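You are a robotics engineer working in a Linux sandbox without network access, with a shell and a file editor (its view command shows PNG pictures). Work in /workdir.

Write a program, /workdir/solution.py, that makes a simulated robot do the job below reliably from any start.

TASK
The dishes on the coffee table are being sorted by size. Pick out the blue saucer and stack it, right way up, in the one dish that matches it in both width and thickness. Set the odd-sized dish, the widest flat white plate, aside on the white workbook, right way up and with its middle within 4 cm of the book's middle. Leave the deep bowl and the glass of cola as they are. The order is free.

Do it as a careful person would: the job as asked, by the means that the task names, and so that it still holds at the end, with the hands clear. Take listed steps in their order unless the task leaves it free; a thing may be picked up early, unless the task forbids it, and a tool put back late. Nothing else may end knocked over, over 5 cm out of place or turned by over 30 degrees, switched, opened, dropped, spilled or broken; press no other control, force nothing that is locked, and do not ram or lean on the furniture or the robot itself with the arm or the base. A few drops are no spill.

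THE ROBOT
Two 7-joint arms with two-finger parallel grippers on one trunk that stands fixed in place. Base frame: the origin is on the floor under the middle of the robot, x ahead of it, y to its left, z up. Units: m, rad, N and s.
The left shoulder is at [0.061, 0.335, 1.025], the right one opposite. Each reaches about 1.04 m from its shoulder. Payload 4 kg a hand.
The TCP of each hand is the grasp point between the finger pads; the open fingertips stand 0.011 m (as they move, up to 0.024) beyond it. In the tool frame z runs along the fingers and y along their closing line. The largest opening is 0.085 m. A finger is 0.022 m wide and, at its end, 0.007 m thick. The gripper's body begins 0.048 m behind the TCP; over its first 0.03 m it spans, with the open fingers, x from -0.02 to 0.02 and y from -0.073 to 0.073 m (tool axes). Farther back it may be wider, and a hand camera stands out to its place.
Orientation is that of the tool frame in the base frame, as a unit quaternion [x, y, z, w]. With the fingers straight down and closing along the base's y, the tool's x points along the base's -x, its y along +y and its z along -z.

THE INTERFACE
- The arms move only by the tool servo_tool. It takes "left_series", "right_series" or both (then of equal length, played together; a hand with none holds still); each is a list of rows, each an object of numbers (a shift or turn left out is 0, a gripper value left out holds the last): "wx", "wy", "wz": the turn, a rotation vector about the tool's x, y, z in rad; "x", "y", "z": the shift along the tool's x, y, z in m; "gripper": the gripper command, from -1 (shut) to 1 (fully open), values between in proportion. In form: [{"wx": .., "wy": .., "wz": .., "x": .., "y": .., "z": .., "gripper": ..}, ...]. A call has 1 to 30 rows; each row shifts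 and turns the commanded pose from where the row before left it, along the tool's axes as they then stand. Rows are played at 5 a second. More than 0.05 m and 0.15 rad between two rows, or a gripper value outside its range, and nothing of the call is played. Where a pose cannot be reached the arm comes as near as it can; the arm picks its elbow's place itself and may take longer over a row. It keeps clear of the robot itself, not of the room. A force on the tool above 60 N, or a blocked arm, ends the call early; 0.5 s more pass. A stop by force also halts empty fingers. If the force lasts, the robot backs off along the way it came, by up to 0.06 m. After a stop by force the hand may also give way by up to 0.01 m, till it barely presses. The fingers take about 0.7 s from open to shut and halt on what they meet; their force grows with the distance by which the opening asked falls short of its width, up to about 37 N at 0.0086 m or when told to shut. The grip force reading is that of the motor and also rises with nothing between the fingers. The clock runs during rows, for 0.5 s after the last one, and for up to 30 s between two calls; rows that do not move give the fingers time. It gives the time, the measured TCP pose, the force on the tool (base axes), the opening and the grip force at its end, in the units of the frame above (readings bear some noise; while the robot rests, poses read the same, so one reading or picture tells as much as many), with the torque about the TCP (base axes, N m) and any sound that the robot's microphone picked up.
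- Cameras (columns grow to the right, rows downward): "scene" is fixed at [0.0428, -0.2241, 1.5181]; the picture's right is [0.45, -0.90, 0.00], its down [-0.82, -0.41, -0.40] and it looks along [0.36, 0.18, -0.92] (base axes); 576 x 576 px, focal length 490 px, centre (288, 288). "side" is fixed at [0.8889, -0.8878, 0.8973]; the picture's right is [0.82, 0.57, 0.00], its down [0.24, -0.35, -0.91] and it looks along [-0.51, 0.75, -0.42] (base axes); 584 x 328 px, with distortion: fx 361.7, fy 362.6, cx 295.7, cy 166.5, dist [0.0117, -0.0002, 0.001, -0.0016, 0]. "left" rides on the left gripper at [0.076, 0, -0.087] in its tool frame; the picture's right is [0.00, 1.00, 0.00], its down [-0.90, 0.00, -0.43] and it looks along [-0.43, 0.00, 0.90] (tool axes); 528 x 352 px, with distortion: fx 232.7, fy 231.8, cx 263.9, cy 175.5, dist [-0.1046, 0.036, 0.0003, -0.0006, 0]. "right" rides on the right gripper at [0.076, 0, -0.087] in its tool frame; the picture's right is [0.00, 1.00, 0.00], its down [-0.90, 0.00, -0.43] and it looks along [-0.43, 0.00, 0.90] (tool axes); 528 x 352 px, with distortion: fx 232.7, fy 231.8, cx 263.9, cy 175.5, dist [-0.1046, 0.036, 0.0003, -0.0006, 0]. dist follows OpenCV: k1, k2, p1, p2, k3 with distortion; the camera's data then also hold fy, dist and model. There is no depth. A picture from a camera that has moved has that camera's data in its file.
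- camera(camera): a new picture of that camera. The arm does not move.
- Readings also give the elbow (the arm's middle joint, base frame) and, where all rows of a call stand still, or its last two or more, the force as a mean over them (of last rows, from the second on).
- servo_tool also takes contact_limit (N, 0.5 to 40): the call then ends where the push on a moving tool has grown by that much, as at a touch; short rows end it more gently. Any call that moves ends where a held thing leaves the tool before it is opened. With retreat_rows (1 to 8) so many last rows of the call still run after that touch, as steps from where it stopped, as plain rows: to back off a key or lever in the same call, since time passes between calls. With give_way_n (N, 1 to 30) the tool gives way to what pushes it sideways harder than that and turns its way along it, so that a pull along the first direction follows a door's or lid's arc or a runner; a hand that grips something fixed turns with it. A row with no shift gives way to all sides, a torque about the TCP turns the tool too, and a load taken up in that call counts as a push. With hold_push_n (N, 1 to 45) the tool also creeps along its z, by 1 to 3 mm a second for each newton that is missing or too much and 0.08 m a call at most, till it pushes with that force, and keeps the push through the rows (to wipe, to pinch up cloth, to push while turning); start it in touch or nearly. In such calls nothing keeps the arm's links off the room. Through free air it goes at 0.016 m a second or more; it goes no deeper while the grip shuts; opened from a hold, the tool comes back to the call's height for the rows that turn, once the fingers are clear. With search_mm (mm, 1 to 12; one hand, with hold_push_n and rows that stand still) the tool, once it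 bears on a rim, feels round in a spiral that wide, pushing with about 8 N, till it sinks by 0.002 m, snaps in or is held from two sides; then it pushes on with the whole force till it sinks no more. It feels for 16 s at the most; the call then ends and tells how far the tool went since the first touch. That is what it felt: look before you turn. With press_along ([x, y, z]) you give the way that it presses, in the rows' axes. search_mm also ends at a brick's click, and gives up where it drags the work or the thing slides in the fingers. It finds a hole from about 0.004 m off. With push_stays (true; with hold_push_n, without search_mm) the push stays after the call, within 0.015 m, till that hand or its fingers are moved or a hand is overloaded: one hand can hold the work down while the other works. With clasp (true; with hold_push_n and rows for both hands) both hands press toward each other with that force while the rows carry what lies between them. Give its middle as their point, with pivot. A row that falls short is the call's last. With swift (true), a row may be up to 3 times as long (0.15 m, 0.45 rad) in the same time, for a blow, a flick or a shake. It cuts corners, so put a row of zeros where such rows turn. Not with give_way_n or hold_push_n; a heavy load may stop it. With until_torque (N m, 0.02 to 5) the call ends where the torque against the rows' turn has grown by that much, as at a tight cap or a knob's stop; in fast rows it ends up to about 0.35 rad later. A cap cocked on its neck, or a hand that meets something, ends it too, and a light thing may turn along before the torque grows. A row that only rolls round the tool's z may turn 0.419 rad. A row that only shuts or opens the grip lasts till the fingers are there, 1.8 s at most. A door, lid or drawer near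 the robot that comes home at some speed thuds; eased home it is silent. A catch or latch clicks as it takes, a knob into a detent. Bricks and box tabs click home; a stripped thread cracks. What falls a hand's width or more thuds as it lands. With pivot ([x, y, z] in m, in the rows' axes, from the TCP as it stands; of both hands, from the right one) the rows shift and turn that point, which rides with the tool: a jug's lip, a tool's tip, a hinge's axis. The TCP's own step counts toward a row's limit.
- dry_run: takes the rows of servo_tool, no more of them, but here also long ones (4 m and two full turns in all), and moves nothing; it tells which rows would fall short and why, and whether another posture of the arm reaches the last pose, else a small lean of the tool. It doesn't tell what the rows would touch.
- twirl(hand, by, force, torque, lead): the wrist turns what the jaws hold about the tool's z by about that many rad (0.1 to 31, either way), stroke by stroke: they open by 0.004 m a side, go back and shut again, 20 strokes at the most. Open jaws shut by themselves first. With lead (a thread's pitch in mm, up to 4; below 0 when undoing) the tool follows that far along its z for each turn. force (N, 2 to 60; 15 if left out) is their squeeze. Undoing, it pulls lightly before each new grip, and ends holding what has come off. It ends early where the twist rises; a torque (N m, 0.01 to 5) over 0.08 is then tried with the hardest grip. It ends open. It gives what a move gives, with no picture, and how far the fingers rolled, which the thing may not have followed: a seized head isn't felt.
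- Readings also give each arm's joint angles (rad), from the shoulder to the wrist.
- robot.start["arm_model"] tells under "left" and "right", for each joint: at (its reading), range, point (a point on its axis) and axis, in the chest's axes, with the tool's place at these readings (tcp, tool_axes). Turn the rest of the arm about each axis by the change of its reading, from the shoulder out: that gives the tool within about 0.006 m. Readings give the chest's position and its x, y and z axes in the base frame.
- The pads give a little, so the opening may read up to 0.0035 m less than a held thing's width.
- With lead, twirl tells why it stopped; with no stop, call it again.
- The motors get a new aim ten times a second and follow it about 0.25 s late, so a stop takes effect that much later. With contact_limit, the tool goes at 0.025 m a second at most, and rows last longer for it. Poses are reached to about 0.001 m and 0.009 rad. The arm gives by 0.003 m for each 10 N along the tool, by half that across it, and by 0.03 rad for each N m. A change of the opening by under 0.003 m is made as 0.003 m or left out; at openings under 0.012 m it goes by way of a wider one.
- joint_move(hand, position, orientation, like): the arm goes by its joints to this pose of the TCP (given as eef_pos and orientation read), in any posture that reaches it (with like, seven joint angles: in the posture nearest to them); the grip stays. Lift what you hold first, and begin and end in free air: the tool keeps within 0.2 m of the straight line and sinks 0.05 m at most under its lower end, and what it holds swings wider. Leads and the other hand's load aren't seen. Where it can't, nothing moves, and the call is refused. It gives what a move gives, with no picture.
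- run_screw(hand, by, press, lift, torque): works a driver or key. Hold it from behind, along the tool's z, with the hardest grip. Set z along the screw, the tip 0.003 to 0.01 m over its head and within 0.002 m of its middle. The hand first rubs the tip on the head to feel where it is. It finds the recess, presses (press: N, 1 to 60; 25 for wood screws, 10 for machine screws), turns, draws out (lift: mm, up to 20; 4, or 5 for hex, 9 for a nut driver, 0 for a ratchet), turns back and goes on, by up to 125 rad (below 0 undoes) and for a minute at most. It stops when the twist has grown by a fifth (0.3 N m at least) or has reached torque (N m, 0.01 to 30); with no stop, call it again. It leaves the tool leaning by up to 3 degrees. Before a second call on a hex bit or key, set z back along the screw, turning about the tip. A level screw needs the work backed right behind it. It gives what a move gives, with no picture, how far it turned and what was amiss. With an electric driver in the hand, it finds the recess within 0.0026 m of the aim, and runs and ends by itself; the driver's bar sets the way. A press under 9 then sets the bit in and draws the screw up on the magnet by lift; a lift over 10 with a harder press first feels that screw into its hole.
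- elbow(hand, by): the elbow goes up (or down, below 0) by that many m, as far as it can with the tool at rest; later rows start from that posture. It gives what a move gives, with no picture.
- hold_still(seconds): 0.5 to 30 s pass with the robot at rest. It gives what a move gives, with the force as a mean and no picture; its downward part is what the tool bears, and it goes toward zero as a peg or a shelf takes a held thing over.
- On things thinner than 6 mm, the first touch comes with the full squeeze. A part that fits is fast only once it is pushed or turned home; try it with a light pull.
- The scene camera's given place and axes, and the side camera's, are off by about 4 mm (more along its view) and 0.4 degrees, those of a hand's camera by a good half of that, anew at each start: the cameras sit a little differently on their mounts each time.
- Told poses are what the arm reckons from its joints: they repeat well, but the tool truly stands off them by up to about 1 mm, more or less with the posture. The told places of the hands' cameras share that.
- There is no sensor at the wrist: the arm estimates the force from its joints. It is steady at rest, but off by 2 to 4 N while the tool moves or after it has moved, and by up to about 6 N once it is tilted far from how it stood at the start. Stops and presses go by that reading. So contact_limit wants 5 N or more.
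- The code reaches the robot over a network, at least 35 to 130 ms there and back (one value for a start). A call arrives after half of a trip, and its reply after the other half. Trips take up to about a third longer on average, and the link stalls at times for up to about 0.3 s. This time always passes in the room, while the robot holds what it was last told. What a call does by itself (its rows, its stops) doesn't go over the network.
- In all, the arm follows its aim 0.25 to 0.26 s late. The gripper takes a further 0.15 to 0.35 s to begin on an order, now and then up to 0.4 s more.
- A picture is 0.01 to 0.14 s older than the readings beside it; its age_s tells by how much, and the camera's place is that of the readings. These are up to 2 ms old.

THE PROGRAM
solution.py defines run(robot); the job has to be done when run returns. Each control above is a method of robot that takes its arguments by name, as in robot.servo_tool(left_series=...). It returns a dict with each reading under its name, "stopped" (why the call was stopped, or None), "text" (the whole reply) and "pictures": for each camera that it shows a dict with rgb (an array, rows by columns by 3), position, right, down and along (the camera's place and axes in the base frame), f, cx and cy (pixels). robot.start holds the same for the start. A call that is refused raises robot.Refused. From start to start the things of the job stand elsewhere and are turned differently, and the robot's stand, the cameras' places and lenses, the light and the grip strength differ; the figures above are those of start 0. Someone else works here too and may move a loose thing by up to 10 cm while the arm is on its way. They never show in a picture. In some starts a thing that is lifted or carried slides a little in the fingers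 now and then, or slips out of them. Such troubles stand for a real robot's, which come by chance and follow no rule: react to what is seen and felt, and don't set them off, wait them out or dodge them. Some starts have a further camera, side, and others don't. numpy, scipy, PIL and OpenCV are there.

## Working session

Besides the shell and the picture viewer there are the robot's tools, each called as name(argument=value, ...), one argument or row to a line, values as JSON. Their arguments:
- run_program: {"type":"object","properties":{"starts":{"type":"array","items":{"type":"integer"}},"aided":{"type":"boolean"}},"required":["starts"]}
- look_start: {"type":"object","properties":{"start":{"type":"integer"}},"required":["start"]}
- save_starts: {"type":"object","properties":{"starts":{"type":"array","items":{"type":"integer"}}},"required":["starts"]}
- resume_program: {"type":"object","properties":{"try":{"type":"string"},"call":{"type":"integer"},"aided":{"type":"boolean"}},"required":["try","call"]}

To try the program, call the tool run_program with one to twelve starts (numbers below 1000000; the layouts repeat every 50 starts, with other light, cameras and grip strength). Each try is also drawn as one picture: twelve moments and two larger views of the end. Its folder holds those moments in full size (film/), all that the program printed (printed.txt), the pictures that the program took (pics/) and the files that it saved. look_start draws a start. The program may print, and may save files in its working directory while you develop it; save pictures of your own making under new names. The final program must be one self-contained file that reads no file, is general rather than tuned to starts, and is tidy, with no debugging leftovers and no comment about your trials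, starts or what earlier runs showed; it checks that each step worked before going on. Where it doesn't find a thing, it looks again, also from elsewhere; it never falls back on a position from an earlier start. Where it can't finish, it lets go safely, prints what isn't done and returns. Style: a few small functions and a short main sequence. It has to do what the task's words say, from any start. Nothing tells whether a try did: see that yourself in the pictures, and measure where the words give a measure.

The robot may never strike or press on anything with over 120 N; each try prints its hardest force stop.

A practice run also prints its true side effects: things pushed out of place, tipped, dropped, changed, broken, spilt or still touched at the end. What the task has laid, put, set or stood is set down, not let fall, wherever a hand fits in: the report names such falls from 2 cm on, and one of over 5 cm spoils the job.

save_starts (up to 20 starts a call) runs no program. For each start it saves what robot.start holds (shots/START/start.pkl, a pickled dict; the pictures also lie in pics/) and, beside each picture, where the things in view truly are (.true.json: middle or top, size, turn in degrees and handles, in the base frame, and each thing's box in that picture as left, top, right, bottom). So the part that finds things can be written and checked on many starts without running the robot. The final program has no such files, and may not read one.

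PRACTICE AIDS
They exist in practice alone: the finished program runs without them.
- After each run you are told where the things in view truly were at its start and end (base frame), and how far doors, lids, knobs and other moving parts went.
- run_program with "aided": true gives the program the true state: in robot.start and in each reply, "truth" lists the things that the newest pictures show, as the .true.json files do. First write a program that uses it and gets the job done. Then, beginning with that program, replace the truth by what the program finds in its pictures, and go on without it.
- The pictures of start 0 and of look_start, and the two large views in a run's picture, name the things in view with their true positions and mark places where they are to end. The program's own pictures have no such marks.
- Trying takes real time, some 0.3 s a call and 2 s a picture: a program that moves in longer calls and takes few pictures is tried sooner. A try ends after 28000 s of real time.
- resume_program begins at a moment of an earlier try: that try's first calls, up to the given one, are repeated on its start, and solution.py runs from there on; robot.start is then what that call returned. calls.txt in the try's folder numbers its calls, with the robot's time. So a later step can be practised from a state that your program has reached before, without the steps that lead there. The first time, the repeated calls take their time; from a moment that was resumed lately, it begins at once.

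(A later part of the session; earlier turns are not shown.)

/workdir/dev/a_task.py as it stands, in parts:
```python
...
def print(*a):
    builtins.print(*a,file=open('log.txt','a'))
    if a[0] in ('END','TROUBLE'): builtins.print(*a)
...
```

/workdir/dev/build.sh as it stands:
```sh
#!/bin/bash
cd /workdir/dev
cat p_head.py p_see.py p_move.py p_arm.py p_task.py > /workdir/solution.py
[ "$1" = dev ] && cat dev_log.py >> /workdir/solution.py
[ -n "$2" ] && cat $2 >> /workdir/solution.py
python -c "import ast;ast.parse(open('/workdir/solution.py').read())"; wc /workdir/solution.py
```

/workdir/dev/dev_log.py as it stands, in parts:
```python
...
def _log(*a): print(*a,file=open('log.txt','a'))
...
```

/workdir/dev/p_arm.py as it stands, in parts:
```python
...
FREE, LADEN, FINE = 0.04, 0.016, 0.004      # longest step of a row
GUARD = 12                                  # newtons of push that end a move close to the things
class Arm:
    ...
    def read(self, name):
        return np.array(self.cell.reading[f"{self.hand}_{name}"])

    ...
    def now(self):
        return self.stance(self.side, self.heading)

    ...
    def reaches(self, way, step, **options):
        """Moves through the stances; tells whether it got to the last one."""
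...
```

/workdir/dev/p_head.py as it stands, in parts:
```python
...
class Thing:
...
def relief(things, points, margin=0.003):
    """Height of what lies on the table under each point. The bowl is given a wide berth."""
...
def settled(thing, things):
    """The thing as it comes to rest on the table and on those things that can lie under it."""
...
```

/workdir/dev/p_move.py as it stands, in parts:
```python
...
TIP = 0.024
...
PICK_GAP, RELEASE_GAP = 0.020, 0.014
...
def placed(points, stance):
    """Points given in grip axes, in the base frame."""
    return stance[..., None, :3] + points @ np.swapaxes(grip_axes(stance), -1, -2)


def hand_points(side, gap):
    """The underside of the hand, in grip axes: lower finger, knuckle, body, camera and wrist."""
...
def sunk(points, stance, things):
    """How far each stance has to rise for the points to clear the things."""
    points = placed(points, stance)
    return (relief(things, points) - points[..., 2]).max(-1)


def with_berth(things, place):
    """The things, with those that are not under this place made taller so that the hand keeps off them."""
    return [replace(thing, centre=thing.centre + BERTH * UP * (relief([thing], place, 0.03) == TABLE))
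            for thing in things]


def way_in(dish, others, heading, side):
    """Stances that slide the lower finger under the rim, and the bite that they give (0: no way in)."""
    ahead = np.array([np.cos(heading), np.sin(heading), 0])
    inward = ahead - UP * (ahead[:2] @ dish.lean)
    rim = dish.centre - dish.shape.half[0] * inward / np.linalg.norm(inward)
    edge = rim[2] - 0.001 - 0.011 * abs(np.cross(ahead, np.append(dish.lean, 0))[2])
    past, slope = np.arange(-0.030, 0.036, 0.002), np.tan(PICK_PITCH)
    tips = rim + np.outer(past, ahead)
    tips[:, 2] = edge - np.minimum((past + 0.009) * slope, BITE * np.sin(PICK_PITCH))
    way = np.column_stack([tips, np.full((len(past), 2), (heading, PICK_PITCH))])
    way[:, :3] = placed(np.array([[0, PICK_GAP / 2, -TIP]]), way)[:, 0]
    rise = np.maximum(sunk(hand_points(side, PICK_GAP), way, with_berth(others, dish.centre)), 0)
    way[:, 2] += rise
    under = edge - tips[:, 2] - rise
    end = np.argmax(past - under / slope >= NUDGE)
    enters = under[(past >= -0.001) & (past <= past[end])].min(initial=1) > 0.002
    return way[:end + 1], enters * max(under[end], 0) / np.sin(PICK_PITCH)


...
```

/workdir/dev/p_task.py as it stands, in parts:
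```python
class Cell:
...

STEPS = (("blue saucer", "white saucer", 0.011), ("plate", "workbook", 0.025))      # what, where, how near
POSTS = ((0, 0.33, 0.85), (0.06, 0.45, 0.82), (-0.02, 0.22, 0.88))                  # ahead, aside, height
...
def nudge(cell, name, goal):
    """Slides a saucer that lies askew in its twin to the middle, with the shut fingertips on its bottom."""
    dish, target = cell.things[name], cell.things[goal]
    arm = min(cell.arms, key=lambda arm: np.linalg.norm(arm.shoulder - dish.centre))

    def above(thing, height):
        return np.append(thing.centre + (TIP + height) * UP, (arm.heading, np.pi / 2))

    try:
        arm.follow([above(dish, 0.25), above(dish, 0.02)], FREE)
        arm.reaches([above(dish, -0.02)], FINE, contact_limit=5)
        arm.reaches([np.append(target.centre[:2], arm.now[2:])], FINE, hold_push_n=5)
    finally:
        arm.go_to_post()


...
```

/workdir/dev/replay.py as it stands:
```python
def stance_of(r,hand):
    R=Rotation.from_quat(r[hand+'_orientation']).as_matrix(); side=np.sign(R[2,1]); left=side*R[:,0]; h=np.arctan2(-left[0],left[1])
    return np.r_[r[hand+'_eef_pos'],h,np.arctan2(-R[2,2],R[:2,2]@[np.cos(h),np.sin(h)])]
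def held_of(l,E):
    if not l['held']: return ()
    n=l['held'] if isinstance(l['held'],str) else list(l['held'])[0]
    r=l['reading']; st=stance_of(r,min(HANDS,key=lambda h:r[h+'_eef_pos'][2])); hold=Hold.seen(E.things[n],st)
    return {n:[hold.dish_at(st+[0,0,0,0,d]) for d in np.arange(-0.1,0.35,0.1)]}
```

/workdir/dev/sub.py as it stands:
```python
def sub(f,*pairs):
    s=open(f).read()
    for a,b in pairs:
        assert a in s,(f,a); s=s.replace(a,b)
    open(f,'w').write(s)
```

View /tmp/a.png

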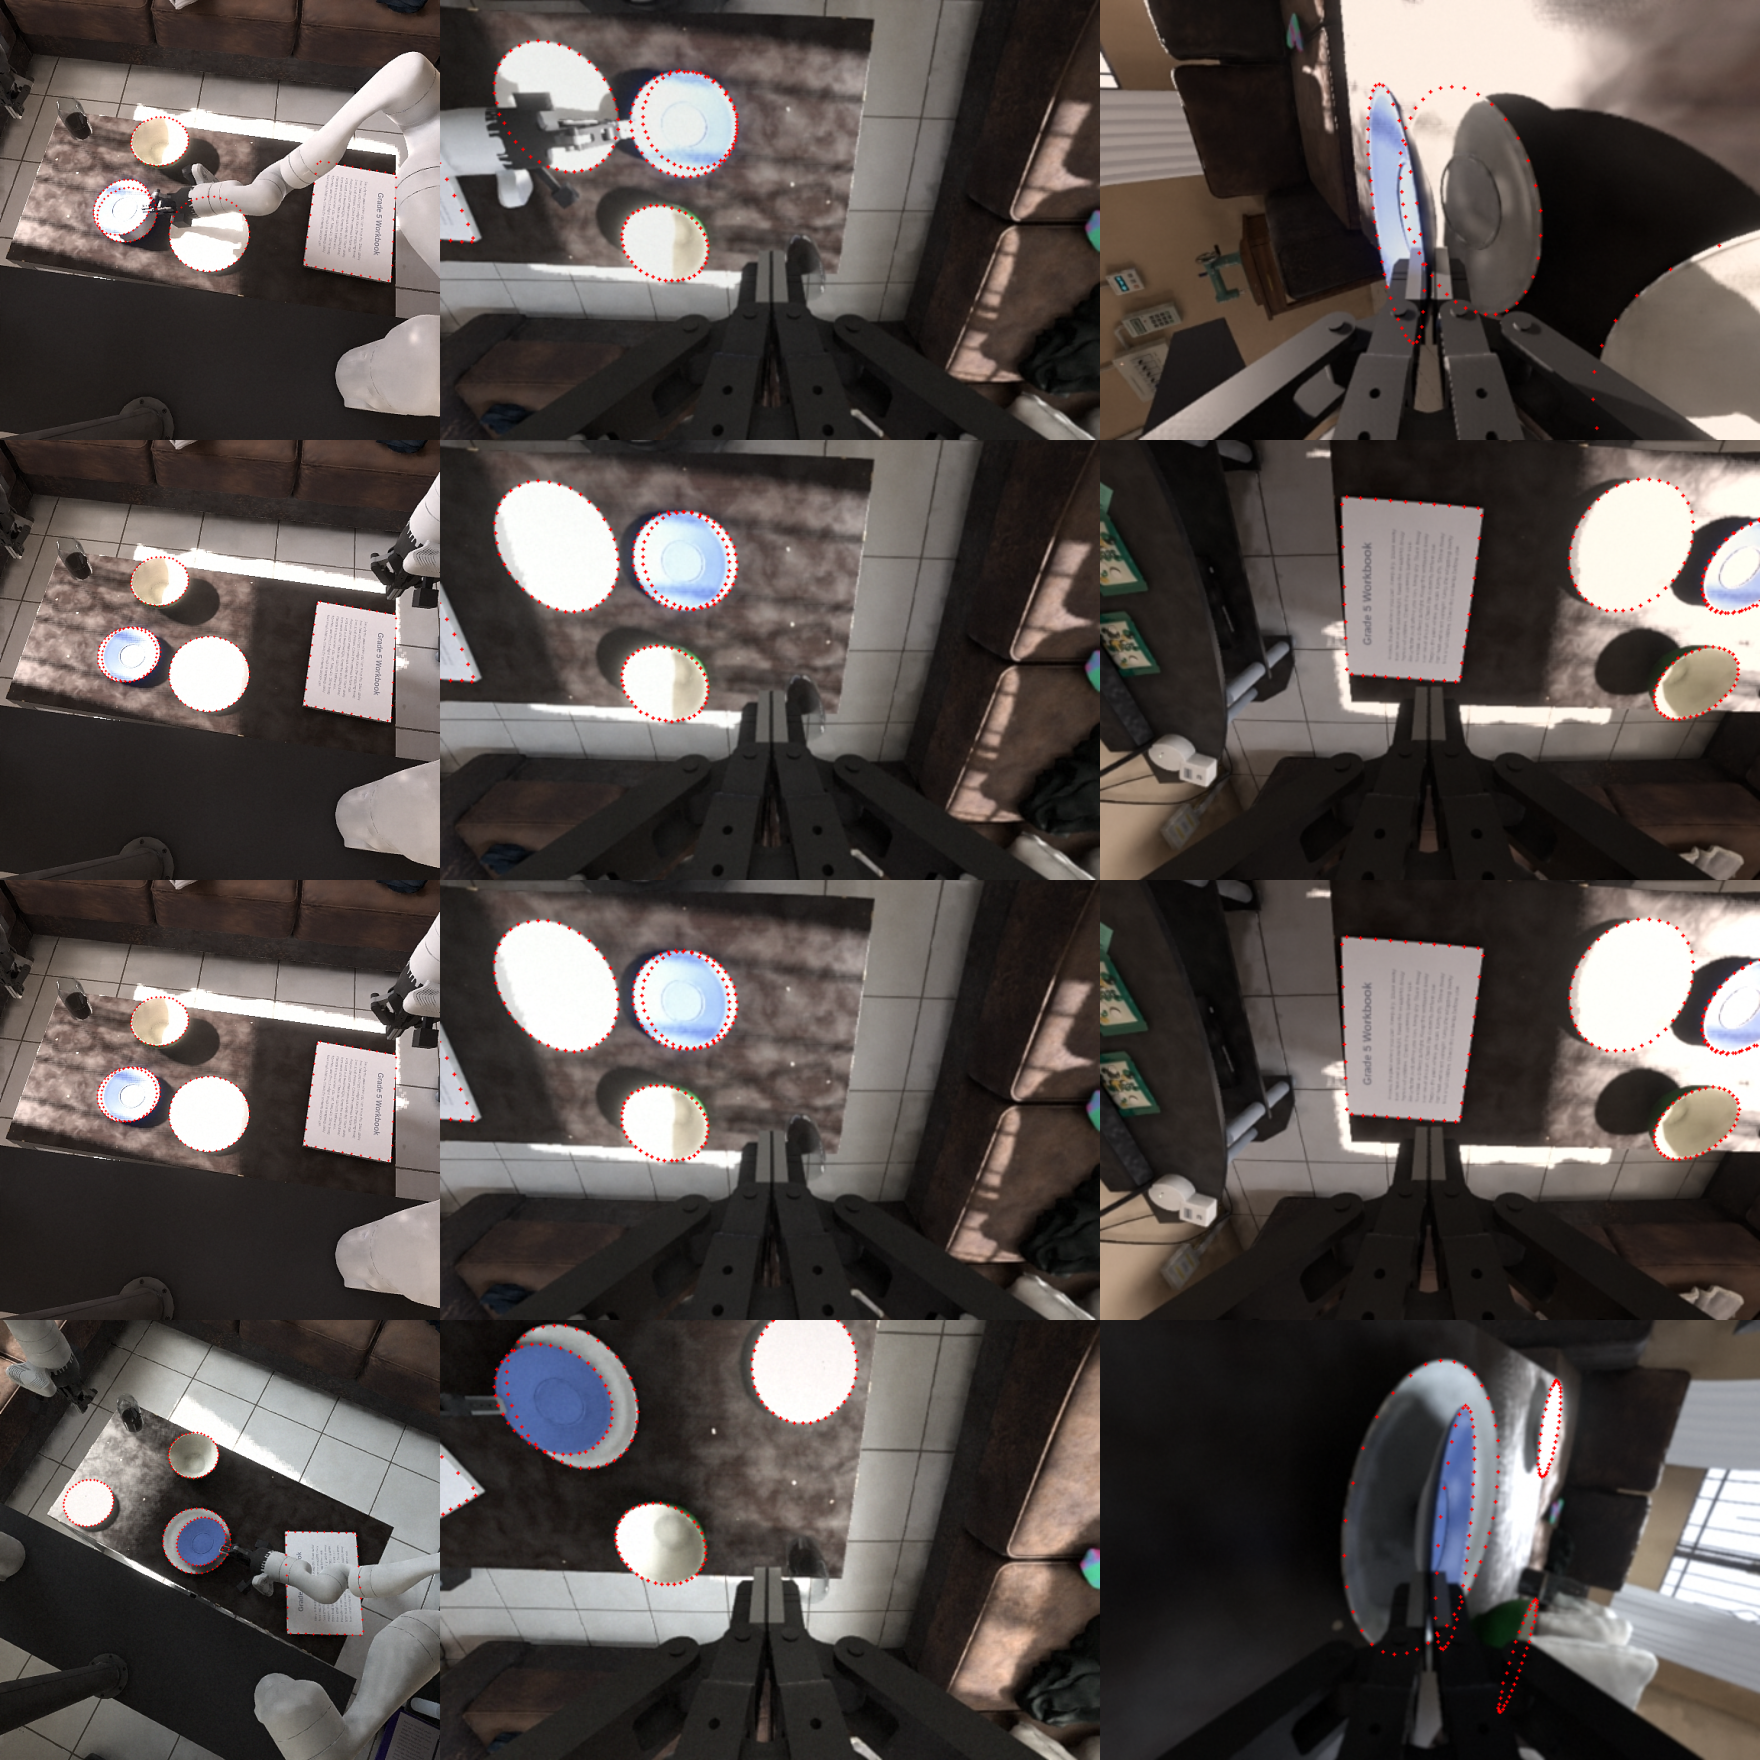

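```bash
cd /workdir/dev; sed -n 5,24p /workdir/runs/022_start19/log.txt | cut -c1-150; echo; for d in /workdir/runs/02[02]_*/ /workdir/runs/01[78]_*/; do awk -v d=$(basename $d) '/contact_limit.: 12/{prev2=prev; prev=$0} /rows G/ && prev ~ /p 4[78]/ && !done {split(prev,a," at "); split($0,b," at "); print d, a[2], "|", b[2]; done=1}' $d/log.txt; done | cut -c1-170
```

```text
LOOK 0 t=9 held=None
      blue saucer  3.00 [ 0.3368 -0.0334  0.466 ] tilt 0
      plate        3.00 [ 0.337  -0.0333  0.46  ] tilt 0
      bowl         2.42 [0.5579 0.1275 0.4839] tilt 0
      white saucer 1.50 [0.2977 0.3568 0.46  ] tilt 0
      workbook     1.84 [ 0.3879 -0.3741  0.4571] tilt 0
DRY right 1 30 [90. 90. 90.] True
PLAN blue saucer ('right', 1, 90)
    15.0 right 1 rows G  at [ 0.4202 -0.3496  0.8498] h 90 p 90 gap 0.02 f [0. 1. 0.]  
    19.8 right 20 rows   at [ 0.3361 -0.1671  0.5685] h 90 p 48 gap 0.02 f [ 0.  1. -1.]  
LOOK 1 t=20 held=None
      blue saucer  2.77 [ 0.3383 -0.0307  0.466 ] tilt 0
      plate        2.66 [ 0.3383 -0.0313  0.46  ] tilt 0
      bowl         1.91 [0.5586 0.128  0.4842] tilt 0
      white saucer 1.92 [0.2988 0.3562 0.4603] tilt 0
      workbook     0.75 [ 0.3866 -0.3754  0.457 ] tilt 0
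    25.6 right 13 rows  {'contact_limit': 12} at [ 0.3386 -0.1433  0.5227] h 90 p 48 gap 0.02 f [-0.  0. -0.]  
    30.3 right 20 rows  {'contact_limit': 12} at [ 0.339  -0.1059  0.4914] h 90 p 48 gap 0.0195 f [ 1. -2.  5.]  
    32.3 right 7 rows  {'contact_limit': 12} at [ 0.3384 -0.0923  0.4875] h 90 p 48 gap 0.0195 f [-2. -7. 12.]  
    33.4 right 1 rows G  at [ 0.3379 -0.0904  0.4871] h 90 p 47 gap 0.0051 f [-1. -4. 10.]  

020_start12 [ 0.4365 -0.0547  0.4851] h 75 p 48 gap 0.02 f [-1.  0.  3.]   | [ 0.4369 -0.0539  0.4888] h 75 p 47 gap 0.0092 f [-1. -0.  9.]  
020_start2 [0.4703 0.1378 0.4843] h -60 p 48 gap 0.0201 f [1. 2. 1.]   | [0.471  0.1371 0.4894] h -60 p 46 gap 0.0088 f [-1.  3.  8.]  
020_start24 [ 0.5009 -0.1437  0.4849] h 90 p 48 gap 0.0199 f [ 0. -3.  1.]   | [ 0.5013 -0.1427  0.4872] h 90 p 47 gap 0.0108 f [-0. -2.  3.]  
020_start25 [ 0.3719 -0.088   0.485 ] h 90 p 48 gap 0.0201 f [ 0.  1. -0.]   | [ 0.372  -0.0871  0.4881] h 90 p 47 gap 0.01 f [-0.  1.  4.]  
020_start5 [ 0.5308 -0.0811  0.4845] h 60 p 48 gap 0.0202 f [-0.  2. -1.]   | [ 0.5316 -0.0799  0.4884] h 60 p 47 gap 0.0094 f [-1.  1.  5.]  
020_start75 [ 0.3567 -0.0871  0.4843] h 75 p 48 gap 0.02 f [-2. -2. -4.]   | [ 0.3566 -0.0861  0.4876] h 75 p 47 gap 0.01 f [-2. -1.  0.]  
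022_start0 [ 0.4376 -0.0664  0.4852] h 75 p 48 gap 0.02 f [0. 1. 0.]   | [ 0.4384 -0.0649  0.4891] h 75 p 47 gap 0.0091 f [-1.  0.  8.]  
022_start10 [0.4343 0.1564 0.4849] h 75 p 48 gap 0.0199 f [-1. -2.  0.]   | [0.4355 0.1584 0.4892] h 75 p 47 gap 0.0095 f [-1. -1.  5.]  
022_start125 [ 0.3708 -0.0901  0.4847] h 90 p 48 gap 0.0199 f [ 1. -1. -1.]   | [ 0.3714 -0.089   0.4883] h 90 p 46 gap 0.0097 f [-0.  0.  6.]  
022_start19 [ 0.3384 -0.0923  0.4875] h 90 p 48 gap 0.0195 f [-2. -7. 12.]   | [ 0.3379 -0.0904  0.4871] h 90 p 47 gap 0.0051 f [-1. -4. 10.]  
022_start25 [ 0.3714 -0.0889  0.4847] h 90 p 48 gap 0.0201 f [0. 1. 0.]   | [ 0.3719 -0.0879  0.487 ] h 90 p 47 gap 0.0104 f [1. 0. 5.]  
022_start75 [ 0.3562 -0.0868  0.4851] h 75 p 48 gap 0.02 f [-3. -1. -3.]   | [ 0.3563 -0.0859  0.4879] h 75 p 47 gap 0.0096 f [-3.  0.  3.]  
017_start10 [0.4345 0.1575 0.485 ] h 75 p 48 gap 0.0199 f [-0. -2.  0.]   | [0.4349 0.1593 0.4894] h 75 p 47 gap 0.0095 f [-1. -1.  6.]  
017_start22 [0.47   0.1564 0.4845] h -300 p 48 gap 0.02 f [ 1. -1.  1.]   | [0.471  0.1572 0.4888] h -300 p 46 gap 0.0088 f [ 0. -0.  8.]  
017_start23 [ 0.5853 -0.0501  0.4853] h -30 p 48 gap 0.0199 f [-1.  0.  1.]   | [ 0.5869 -0.0516  0.4898] h -30 p 46 gap 0.0088 f [-2.  1.  7.]  
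017_start24 [ 0.4999 -0.1429  0.485 ] h 90 p 48 gap 0.0199 f [ 1. -3.  1.]   | [ 0.5008 -0.1416  0.487 ] h 90 p 47 gap 0.0108 f [-0. -1.  3.]  
017_start25 [ 0.3716 -0.0886  0.4848] h 90 p 48 gap 0.0201 f [ 1.  2. -1.]   | [ 0.3716 -0.0884  0.4875] h 90 p 47 gap 0.01 f [1. 1. 4.]  
017_start26 [ 0.5038 -0.3348  0.4854] h 90 p 48 gap 0.0198 f [ 0. -1.  2.]   | [ 0.5024 -0.3322  0.4866] h 90 p 47 gap 0.0102 f [0. 2. 4.]  
017_start27 [ 0.4402 -0.0815  0.4846] h 60 p 48 gap 0.0201 f [-0. -2.  1.]   | [ 0.4414 -0.0803  0.4889] h 60 p 46 gap 0.0093 f [-1. -3.  8.]  
017_start28 [ 0.5075 -0.0371  0.4845] h -45 p 48 gap 0.0201 f [-4.  3.  2.]   | [ 0.5103 -0.0386  0.4881] h -45 p 47 gap 0.0099 f [-2.  3.  4.]  
017_start29 [ 0.3266 -0.0903  0.4846] h 90 p 48 gap 0.02 f [ 4. -3.  2.]   | [ 0.3269 -0.0897  0.4873] h 90 p 47 gap 0.0104 f [ 3. -4.  6.]  
017_start60 [0.4352 0.1571 0.4848] h 75 p 48 gap 0.02 f [-2. -3. -1.]   | [0.437  0.1592 0.4902] h 75 p 46 gap 0.0084 f [-3. -1.  6.]  
017_start63 [ 0.49   -0.0726  0.4849] h 45 p 48 gap 0.0199 f [ 2. -1.  1.]   | [ 0.4914 -0.0732  0.4884] h 45 p 47 gap 0.0091 f [ 3. -0.  4.]  
017_start67 [ 0.3227 -0.0404  0.4843] h 90 p 48 gap 0.02 f [1. 1. 4.]   | [ 0.3241 -0.0395  0.4873] h 90 p 47 gap 0.01 f [-0. -1.  6.]  
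018_start1 [ 0.5309 -0.0323  0.4845] h 60 p 48 gap 0.02 f [-1. -4.  4.]   [saucer [0.565 0.026 0.466] tilt 0] | [ 0.5328 -0.0304  0.4885] h 60 p 47 gap 0.0092 f [-3. -4. 
018_start2 [0.4703 0.1375 0.4852] h -60 p 48 gap 0.0201 f [-2.  2.  0.]   [saucer [0.504 0.079 0.466] tilt 0] | [0.4718 0.1368 0.4898] h -60 p 46 gap 0.0083 f [-2.  3.  7
018_start23 [ 0.5844 -0.0503  0.4847] h -30 p 48 gap 0.0199 f [-1.  2.  1.]   [saucer [ 0.644 -0.085  0.466] tilt 0] | [ 0.5872 -0.052   0.4895] h -30 p 47 gap 0.0091 f [
018_start3 [ 0.3769 -0.0904  0.4846] h 90 p 48 gap 0.0199 f [ 2. -2. -0.]   [saucer [ 0.377 -0.021  0.466] tilt 0] | [ 0.3772 -0.0897  0.4877] h 90 p 47 gap 0.0097 f [ 2.
018_start4 [0.4702 0.1473 0.4852] h -300 p 48 gap 0.0201 f [-0. -2. -1.]   [saucer [0.504 0.206 0.466] tilt 0] | [0.4709 0.1478 0.489 ] h -300 p 47 gap 0.0088 f [ 0. -0. 
018_start5 [ 0.5298 -0.0814  0.4846] h 60 p 48 gap 0.0202 f [-0.  0. -2.]   [saucer [ 0.564 -0.023  0.466] tilt 0] | [ 0.5318 -0.0797  0.4884] h 60 p 47 gap 0.0094 f [-1.
```

```bash
cd /workdir/dev; for r in 015_start19 016_start19; do grep -v "^      " /workdir/runs/$r/log.txt | grep -A5 "LOOK 1 " | cut -c1-200; done; grep -A6 "LOOK 3 " /workdir/runs/022_start19/log.txt; python show2.py 022_start19:1 022_start19:3 >/dev/null
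```

```text
LOOK 1 t=20 held=None
    25.8 right 13 rows  {'contact_limit': 12} at [ 0.3375 -0.1442  0.5221] h 90 p 48 gap 0.02 f [ 0. -0. -0.]  
    30.4 right 20 rows  {'contact_limit': 12} at [ 0.3391 -0.104   0.4919] h 90 p 48 gap 0.0195 f [ 0. -3.  4.]   [saucer [ 0.335 -0.03   0.466] tilt 0] [plate [ 0.335 -0.03   0.46 ] tilt 0]
    32.6 right 7 rows  {'contact_limit': 12} at [ 0.3376 -0.0915  0.4841] h 90 p 48 gap 0.0203 f [-2. -3.  5.]   [saucer [ 0.335 -0.025  0.466] tilt 0]
    33.8 right 1 rows G  at [ 0.338  -0.0903  0.4855] h 90 p 47 gap 0.012 f [-1. -2.  7.]   [saucer [ 0.337 -0.021  0.467] tilt 1]
    37.2 right 14 rows   at [ 0.3374 -0.0905  0.5202] h 90 p 32 gap 0.0032 f [ 1.  0. -2.]   [saucer [ 0.336 -0.021  0.49 ] tilt 14] [saucer [0.298 0.359 0.46 ] tilt 0]
LOOK 3 t=54 held=None
      blue saucer  3.00 [ 0.3365 -0.0034  0.466 ] tilt 0
      plate        3.00 [0.3364 0.0049 0.46  ] tilt 0
      bowl         2.42 [0.5592 0.1246 0.4839] tilt 0
      white saucer 1.53 [0.2992 0.3544 0.46  ] tilt 0
      workbook     1.84 [ 0.3877 -0.3786  0.457 ] tilt 0
DRY left 1 30 [ 90. 235. 105.] True
```

View /tmp/a.png

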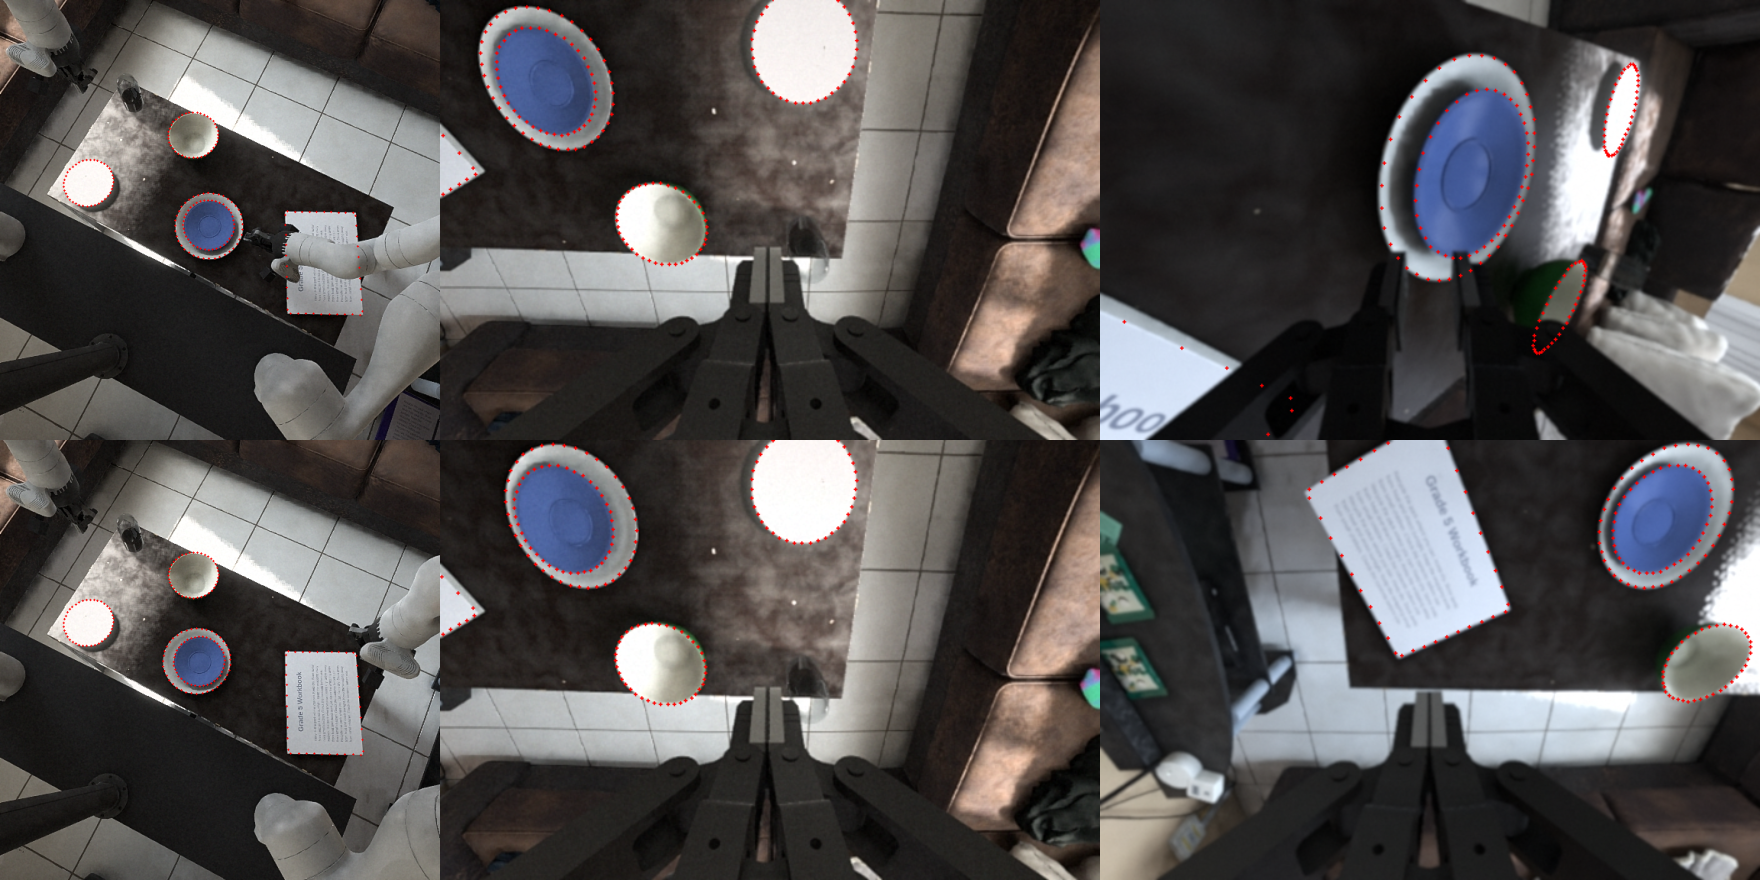

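```bash
cd /workdir/dev; grep -A3 "LOOK [2456] " /workdir/runs/022_start19/log.txt | cut -c1-100;  grep -v "^      " /workdir/runs/016_start19/log.txt | sed -n 8,22p | cut -c1-220
```

```text
LOOK 2 t=37 held=blue saucer
      blue saucer  2.09 [ 0.337  -0.0102  0.4764] tilt 18
      plate        1.80 [0.337  0.0076 0.46  ] tilt 0
      bowl         1.95 [0.5589 0.1269 0.484 ] tilt 0
--
LOOK 4 t=67 held=None
      blue saucer  2.12 [ 0.3373 -0.0023  0.466 ] tilt 0
      plate        2.02 [0.3371 0.0059 0.46  ] tilt 0
      bowl         1.55 [0.5602 0.1254 0.484 ] tilt 0
--
LOOK 5 t=84 held=blue saucer
      blue saucer  1.04 [ 0.3369 -0.019   0.4914] tilt 13
      plate        1.29 [0.3355 0.0114 0.4559] tilt 1
      bowl         1.54 [0.5589 0.1277 0.4839] tilt 0
--
LOOK 6 t=101 held=blue saucer
      blue saucer  0.94 [0.2976 0.3572 0.536 ] tilt 12
      plate        1.82 [0.3356 0.0079 0.46  ] tilt 0
      bowl         0.99 [0.5592 0.1276 0.4839] tilt 0
    20.2 right 15 rows   at [ 0.3366 -0.1679  0.5678] h 90 p 48 gap 0.02 f [ 0.  0. -1.]  
LOOK 1 t=20 held=None
    25.8 right 13 rows  {'contact_limit': 12} at [ 0.3375 -0.1442  0.5221] h 90 p 48 gap 0.02 f [ 0. -0. -0.]  
    30.4 right 20 rows  {'contact_limit': 12} at [ 0.3391 -0.104   0.4919] h 90 p 48 gap 0.0195 f [ 0. -3.  4.]   [saucer [ 0.335 -0.03   0.466] tilt 0] [plate [ 0.335 -0.03   0.46 ] tilt 0]
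    32.6 right 7 rows  {'contact_limit': 12} at [ 0.3376 -0.0915  0.4841] h 90 p 48 gap 0.0203 f [-2. -3.  5.]   [saucer [ 0.335 -0.025  0.466] tilt 0]
    33.8 right 1 rows G  at [ 0.338  -0.0903  0.4855] h 90 p 47 gap 0.012 f [-1. -2.  7.]   [saucer [ 0.337 -0.021  0.467] tilt 1]
    37.2 right 14 rows   at [ 0.3374 -0.0905  0.5202] h 90 p 32 gap 0.0032 f [ 1.  0. -2.]   [saucer [ 0.336 -0.021  0.49 ] tilt 14] [saucer [0.298 0.359 0.46 ] tilt 0]
LOOK 2 t=37 held=blue saucer
    44.2 right 20 rows   at [0.3148 0.1497 0.5314] h 90 p 31 gap 0.0032 f [-0. -0. -3.]   [saucer [0.314 0.22  0.503] tilt 13]
    47.1 right 11 rows   at [0.3012 0.2887 0.5328] h 90 p 31 gap 0.0029 f [-2. -1. -2.]   [saucer [0.3   0.364 0.501] tilt 13]
LOOK 3 t=47 held=blue saucer
    50.7 right 2 rows  {'contact_limit': 12} at [0.3008 0.2836 0.5331] h 90 p 31 gap 0.0029 f [-0. -1. -3.]   [saucer [0.299 0.359 0.501] tilt 13]
    53.5 right 10 rows  {'contact_limit': 12} at [0.2991 0.2842 0.4962] h 90 p 31 gap 0.0029 f [-0. -1. -2.]   [saucer [0.298 0.362 0.47 ] tilt 7] [saucer [0.297 0.359 0.46 ] tilt 0]
    54.7 right 1 rows G  at [0.2998 0.2847 0.4971] h 90 p 31 gap 0.0136 f [1. 0. 1.]  
    58.7 right 17 rows   at [0.2995 0.2458 0.4772] h 90 p 31 gap 0.0136 f [-0.  1.  1.]   [saucer [0.297 0.356 0.466] tilt 0]
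```

```bash
cd /workdir/dev; sed -n 8,22p /workdir/runs/022_start19/calls.txt; cat > inj_truth.py <<'E'

def run(robot):
    for r in (robot.start, robot.camera(camera='scene')):
        print(r.get('time'),[(t['name'],t.get('centre'),t.get('tilt')) for t in r.get('truth',[]) if t['name'] in ('saucer','side plate') and 'centre' in t])
E
./build.sh dev inj_truth.py
```

```text
8 13.4 s dry_run
9 15.0 s servo_tool
10 19.8 s servo_tool
11 19.9 s camera
12 19.9 s camera
13 20.1 s camera
14 25.6 s servo_tool
15 30.3 s servo_tool
16 32.3 s servo_tool
17 33.4 s servo_tool
18 37.0 s servo_tool
19 37.1 s camera
20 37.2 s camera
21 37.3 s camera
22 41.8 s servo_tool
  929  5519 45683 /workdir/solution.py
```

resume_program(
  try="022_start19",
  call=14,
  aided=true,
)

```text
start 19: the program ran to its end; ended at 26 s after 1 calls; force stops 0; side effects: none; picture: runs/023_start19/film.png
truly, at the start (base frame, m): saucer middle [0.338, -0.03, 0.466], turned -90.0 degrees; saucer top [0.298, 0.359, 0.456], turned 1.0 degrees; side plate middle [0.338, -0.03, 0.46], turned -90.0 degrees; workbook middle [0.388, -0.372, 0.457], turned 25.0 degrees; glass middle [0.599, 0.371, 0.515], turned -90.0 degrees; cereal bowl middle [0.558, 0.13, 0.484], turned -90.0 degrees; saucer middle [0.298, 0.359, 0.46], turned 1.0 degrees; coffee table middle [0.426, -0.02, 0.225], turned -92.0 degrees
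truly, at the end (base frame, m): saucer middle [0.338, -0.03, 0.466], turned -90.0 degrees; saucer top [0.298, 0.359, 0.456], turned 1.0 degrees; side plate middle [0.338, -0.03, 0.46], turned -90.0 degrees; workbook middle [0.388, -0.372, 0.457], turned 25.0 degrees; coffee table middle [0.426, -0.02, 0.225], turned -92.0 degrees; cereal bowl middle [0.558, 0.13, 0.484], turned -90.0 degrees; glass middle [0.599, 0.371, 0.515], turned -90.0 degrees; saucer middle [0.298, 0.359, 0.46], turned 1.0 degrees
25.6 [('saucer', [0.338, -0.03, 0.466], 0), ('side plate', [0.338, -0.03, 0.46], 0), ('saucer', [0.298, 0.359, 0.46], 0)]
None [('saucer', [0.338, -0.03, 0.466], 0), ('side plate', [0.338, -0.03, 0.46], 0), ('saucer', [0.298, 0.359, 0.46], 0)]
```

resume_program(
  try="022_start19",
  call=16,
  aided=true,
)

```text
start 19: the program ran to its end; ended at 32 s after 1 calls; force stops 0; side effects: side plate is still touched; saucer is still touched; picture: runs/024_start19/film.png
truly, at the start (base frame, m): saucer middle [0.338, -0.03, 0.466], turned -90.0 degrees; saucer top [0.298, 0.359, 0.456], turned 1.0 degrees; side plate middle [0.338, -0.03, 0.46], turned -90.0 degrees; workbook middle [0.388, -0.372, 0.457], turned 25.0 degrees; glass middle [0.599, 0.371, 0.515], turned -90.0 degrees; cereal bowl middle [0.558, 0.13, 0.484], turned -90.0 degrees; saucer middle [0.298, 0.359, 0.46], turned 1.0 degrees; coffee table middle [0.426, -0.02, 0.225], turned -92.0 degrees
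truly, at the end (base frame, m): saucer middle [0.338, -0.015, 0.475], turned -90.0 degrees; saucer top [0.298, 0.359, 0.456], turned 1.0 degrees; side plate middle [0.337, -0.001, 0.472], turned -90.0 degrees; workbook middle [0.388, -0.372, 0.457], turned 25.0 degrees; coffee table middle [0.426, -0.02, 0.225], turned -92.0 degrees; cereal bowl middle [0.558, 0.13, 0.484], turned -90.0 degrees; glass middle [0.599, 0.371, 0.515], turned -90.0 degrees; saucer middle [0.298, 0.359, 0.46], turned 1.0 degrees
32.3 [('saucer', [0.338, -0.015, 0.475], 14), ('side plate', [0.337, -0.001, 0.472], 14), ('saucer', [0.298, 0.359, 0.46], 0)]
None [('saucer', [0.338, -0.015, 0.475], 14), ('side plate', [0.337, -0.001, 0.472], 14), ('saucer', [0.298, 0.359, 0.46], 0)]
```

```bash
cd /workdir/dev; cat > t_way.py <<'E'
exec(open('p_head.py').read()+open('p_see.py').read()+open('p_move.py').read())
np.set_printoptions(linewidth=200,suppress=True,precision=1)
plate=Thing('plate',np.array([0.338,-0.03,0.47])); blue=settled(Thing('blue saucer',plate.centre.copy()),[plate])
way,bite=way_in(blue,[plate],np.pi/2,1); print(bite,len(way))
P=hand_points(1,PICK_GAP)
for s in way[4:]:
    p=placed(P,s); gap=p[:,2]-relief([plate],p); k=gap.argmin(); tip=placed(np.array([[0,-PICK_GAP/2,TIP]]),s)[0]; up=placed(np.array([[0,PICK_GAP/2,TIP]]),s)[0]
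    print((s[1:3]*1e3),'tip past rim %.0f under %.1f'%((tip[1]+.105)*1e3,(.475-tip[2])*1e3),'upper over rim top %.1f'%((up[2]-.476)*1e3),'min gap %.1f'%(gap[k]*1e3),'pt',k//3,'r %.0f'%(np.linalg.norm(p[k,:2]-plate.centre[:2])*1e3), (gap[1:33:3]*1e3))
E
python t_way.py
```

```text
0.019984516787874614 28
[-135.6  514. ] tip past rim -22 under -14.4 upper over rim top 26.8 min gap 15.3 pt 0 r 102 [15.3 36.6 42.3 48.1 53.8 54.  54.2 58.5 62.8 67.1 71.1]
[-133.6  511.7] tip past rim -20 under -12.2 upper over rim top 24.6 min gap 13.1 pt 0 r 100 [13.2 34.4 40.1 45.8 51.6 51.8 52.  56.3 60.6 64.9 68.9]
[-131.6  509.5] tip past rim -18 under -10.0 upper over rim top 22.4 min gap 11.5 pt 0 r 98 [11.7 32.2 37.9 43.6 49.3 49.6 49.8 54.1 58.4 62.7 66.6]
[-129.6  507.3] tip past rim -16 under -7.8 upper over rim top 20.2 min gap 10.0 pt 0 r 96 [10.2 29.9 35.7 41.4 47.1 47.3 47.6 51.9 56.2 60.5 64.4]
[-127.6  505.1] tip past rim -14 under -5.6 upper over rim top 17.9 min gap 7.7 pt 1 r 103 [ 8.7  7.7 33.4 39.2 44.9 45.1 45.3 49.6 53.9 58.2 62.2]
[-125.6  502.9] tip past rim -12 under -3.3 upper over rim top 15.7 min gap 5.5 pt 1 r 101 [ 7.2  5.5 31.2 36.9 42.7 42.9 43.1 47.4 51.7 56.  60. ]
[-123.6  500.6] tip past rim -10 under -1.1 upper over rim top 13.5 min gap 3.6 pt 1 r 99 [ 5.7  3.8 29.  34.7 40.4 40.7 40.9 45.2 49.5 53.8 57.8]
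[-121.6  498.4] tip past rim -8 under 1.1 upper over rim top 11.3 min gap 2.1 pt 1 r 97 [ 4.2  2.3  6.8 32.5 38.2 38.5 38.7 43.  47.3 51.6 55.5]
[-119.6  496.2] tip past rim -6 under 3.3 upper over rim top 9.1 min gap 0.6 pt 1 r 95 [ 2.7  0.8  4.6 30.3 36.  36.2 36.4 40.8 45.1 49.4 53.3]
[-117.6  494.9] tip past rim -4 under 4.6 upper over rim top 7.8 min gap 0.0 pt 1 r 93 [ 2.2  0.2  3.9 29.  34.7 35.  35.2 39.5 43.8 48.1 52. ]
[-115.6  494.2] tip past rim -2 under 5.3 upper over rim top 7.0 min gap 0.0 pt 1 r 91 [ 2.2  0.2  3.9  8.3 34.  34.2 34.4 38.8 43.1 47.4 51.3]
[-113.6  493.5] tip past rim 0 under 6.1 upper over rim top 6.3 min gap 0.0 pt 1 r 89 [ 2.2  0.2  3.9  7.6 33.3 33.5 33.7 38.  42.3 46.6 50.6]
[-111.6  492.8] tip past rim 2 under 6.8 upper over rim top 5.6 min gap 0.0 pt 1 r 87 [ 2.2  0.3  3.9  7.6 32.6 32.8 33.  37.3 41.6 45.9 49.9]
[-109.6  492. ] tip past rim 4 under 7.5 upper over rim top 4.9 min gap 0.0 pt 1 r 85 [ 2.2  0.3  4.   7.6 11.8 32.1 32.3 36.6 40.9 45.2 49.2]
[-107.6  491.3] tip past rim 6 under 8.2 upper over rim top 4.2 min gap 0.0 pt 1 r 83 [ 2.2  0.3  4.   7.7 11.3 31.4 31.6 35.9 40.2 44.5 48.4]
[-105.6  490.6] tip past rim 8 under 8.9 upper over rim top 3.5 min gap 0.0 pt 1 r 81 [ 2.2  0.3  4.   7.7 11.4 30.6 30.9 35.2 39.5 43.8 47.7]
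[-103.6  489.9] tip past rim 10 under 9.6 upper over rim top 2.7 min gap 0.0 pt 1 r 79 [ 2.7  0.3  4.   7.7 11.4 29.9 30.1 34.4 38.7 43.1 47. ]
[-101.6  489.2] tip past rim 12 under 10.4 upper over rim top 2.0 min gap 0.0 pt 1 r 77 [ 3.4  0.3  4.   7.7 11.4 29.2 29.4 33.7 38.  42.3 46.3]
[-99.6 488.5] tip past rim 14 under 11.1 upper over rim top 1.3 min gap 0.0 pt 1 r 75 [ 3.8  0.3  4.   7.7 11.4 28.5 28.7 33.  37.3 41.6 45.6]
[-97.6 487.7] tip past rim 16 under 11.8 upper over rim top 0.6 min gap 0.0 pt 1 r 73 [ 3.1  0.3  4.   7.7 11.4  7.8 28.  32.3 36.6 40.9 44.8]
[-95.6 487. ] tip past rim 18 under 12.5 upper over rim top -0.1 min gap 0.0 pt 1 r 71 [ 2.3  0.4  4.   7.7 11.4  7.4 27.3 31.6 35.9 40.2 44.1]
[-93.6 485.8] tip past rim 20 under 13.7 upper over rim top -1.4 min gap 0.0 pt 1 r 69 [ 1.1  0.6  3.5  7.2 10.9  6.9 26.  30.3 34.7 39.  42.9]
[-91.6 484.7] tip past rim 22 under 14.9 upper over rim top -2.5 min gap 0.0 pt 0 r 59 [ 0.   0.9  3.1  6.8 10.5  6.5 24.9 29.2 33.5 37.8 41.8]
[-89.6 484.7] tip past rim 24 under 14.9 upper over rim top -2.5 min gap 0.0 pt 0 r 57 [ 0.   1.3  4.1  7.5 11.2  7.2 24.9 29.2 33.5 37.8 41.8]
```

```bash
cd /workdir/dev; python - <<'E'
from sub import sub
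sub('p_move.py',
('''    rise = np.maximum(sunk(hand_points(side, PICK_GAP), way, with_berth(others, dish.centre)), 0)
''','''    spare = np.interp(past, [0.015, 0.021], [0.0016, 0])      # a touch on a plate's wall would tip it
    rise = np.maximum(sunk(hand_points(side, PICK_GAP), way, with_berth(others, dish.centre)) + spare, 0)
'''))
sub('p_task.py',
('''        arm.reaches([above(dish, -0.02)], FINE, contact_limit=5)
        arm.reaches([np.append(target.centre[:2], arm.now[2:])], FINE, hold_push_n=5)
''','''        arm.reaches([above(dish, -0.011)], FINE, contact_limit=GUARD)
        arm.reaches([arm.now] * 8 + [np.append(target.centre[:2], arm.now[2:])], FINE, hold_push_n=6)
'''),
('"white saucer", 0.011','"white saucer", 0.008'))
E
python t_way.py | cut -c1-90 | tail -17; cat > inj_off.py <<'E'

_sd=set_down; _I={'n':0}
def set_down(cell,arm,hold,target):
    if _I['n']==0:
        _I['n']=1; rng=np.random.default_rng(int(abs(target.centre[1])*1e5)); a=rng.uniform(0,6.28); r=rng.uniform(.011,.03)
        _log('INJECT',r,np.degrees(a))
        target=replace(target,centre=target.centre+[r*np.cos(a),r*np.sin(a),0])
    _sd(cell,arm,hold,target)
STEPS=STEPS[:1]
E
./build.sh dev inj_off.py
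```

```text
[-121.6  498.4] tip past rim -8 under 1.1 upper over rim top 11.3 min gap 2.1 pt 1 r 97 [ 
[-119.6  497.2] tip past rim -6 under 2.3 upper over rim top 10.1 min gap 1.6 pt 1 r 95 [ 
[-117.6  496.5] tip past rim -4 under 3.0 upper over rim top 9.4 min gap 1.6 pt 1 r 93 [ 3
[-115.6  495.8] tip past rim -2 under 3.7 upper over rim top 8.6 min gap 1.6 pt 1 r 91 [ 3
[-113.6  495.1] tip past rim 0 under 4.5 upper over rim top 7.9 min gap 1.6 pt 1 r 89 [ 3.
[-111.6  494.4] tip past rim 2 under 5.2 upper over rim top 7.2 min gap 1.6 pt 1 r 87 [ 3.
[-109.6  493.6] tip past rim 4 under 5.9 upper over rim top 6.5 min gap 1.6 pt 1 r 85 [ 3.
[-107.6  492.9] tip past rim 6 under 6.6 upper over rim top 5.8 min gap 1.6 pt 1 r 83 [ 3.
[-105.6  492.2] tip past rim 8 under 7.3 upper over rim top 5.1 min gap 1.6 pt 1 r 81 [ 3.
[-103.6  491.5] tip past rim 10 under 8.0 upper over rim top 4.3 min gap 1.6 pt 1 r 79 [ 4
[-101.6  490.8] tip past rim 12 under 8.8 upper over rim top 3.6 min gap 1.6 pt 1 r 77 [ 5
[-99.6 490.1] tip past rim 14 under 9.5 upper over rim top 2.9 min gap 1.6 pt 1 r 75 [ 5.4
[-97.6 489.1] tip past rim 16 under 10.5 upper over rim top 1.9 min gap 1.3 pt 1 r 73 [ 4.
[-95.6 487.8] tip past rim 18 under 11.7 upper over rim top 0.7 min gap 0.8 pt 1 r 71 [ 3.
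[-93.6 486.1] tip past rim 20 under 13.5 upper over rim top -1.1 min gap 0.3 pt 1 r 69 [ 1
[-91.6 484.7] tip past rim 22 under 14.9 upper over rim top -2.5 min gap 0.0 pt 0 r 59 [ 0
[-89.6 484.7] tip past rim 24 under 14.9 upper over rim top -2.5 min gap 0.0 pt 0 r 57 [ 0
  935  5535 45953 /workdir/solution.py
```

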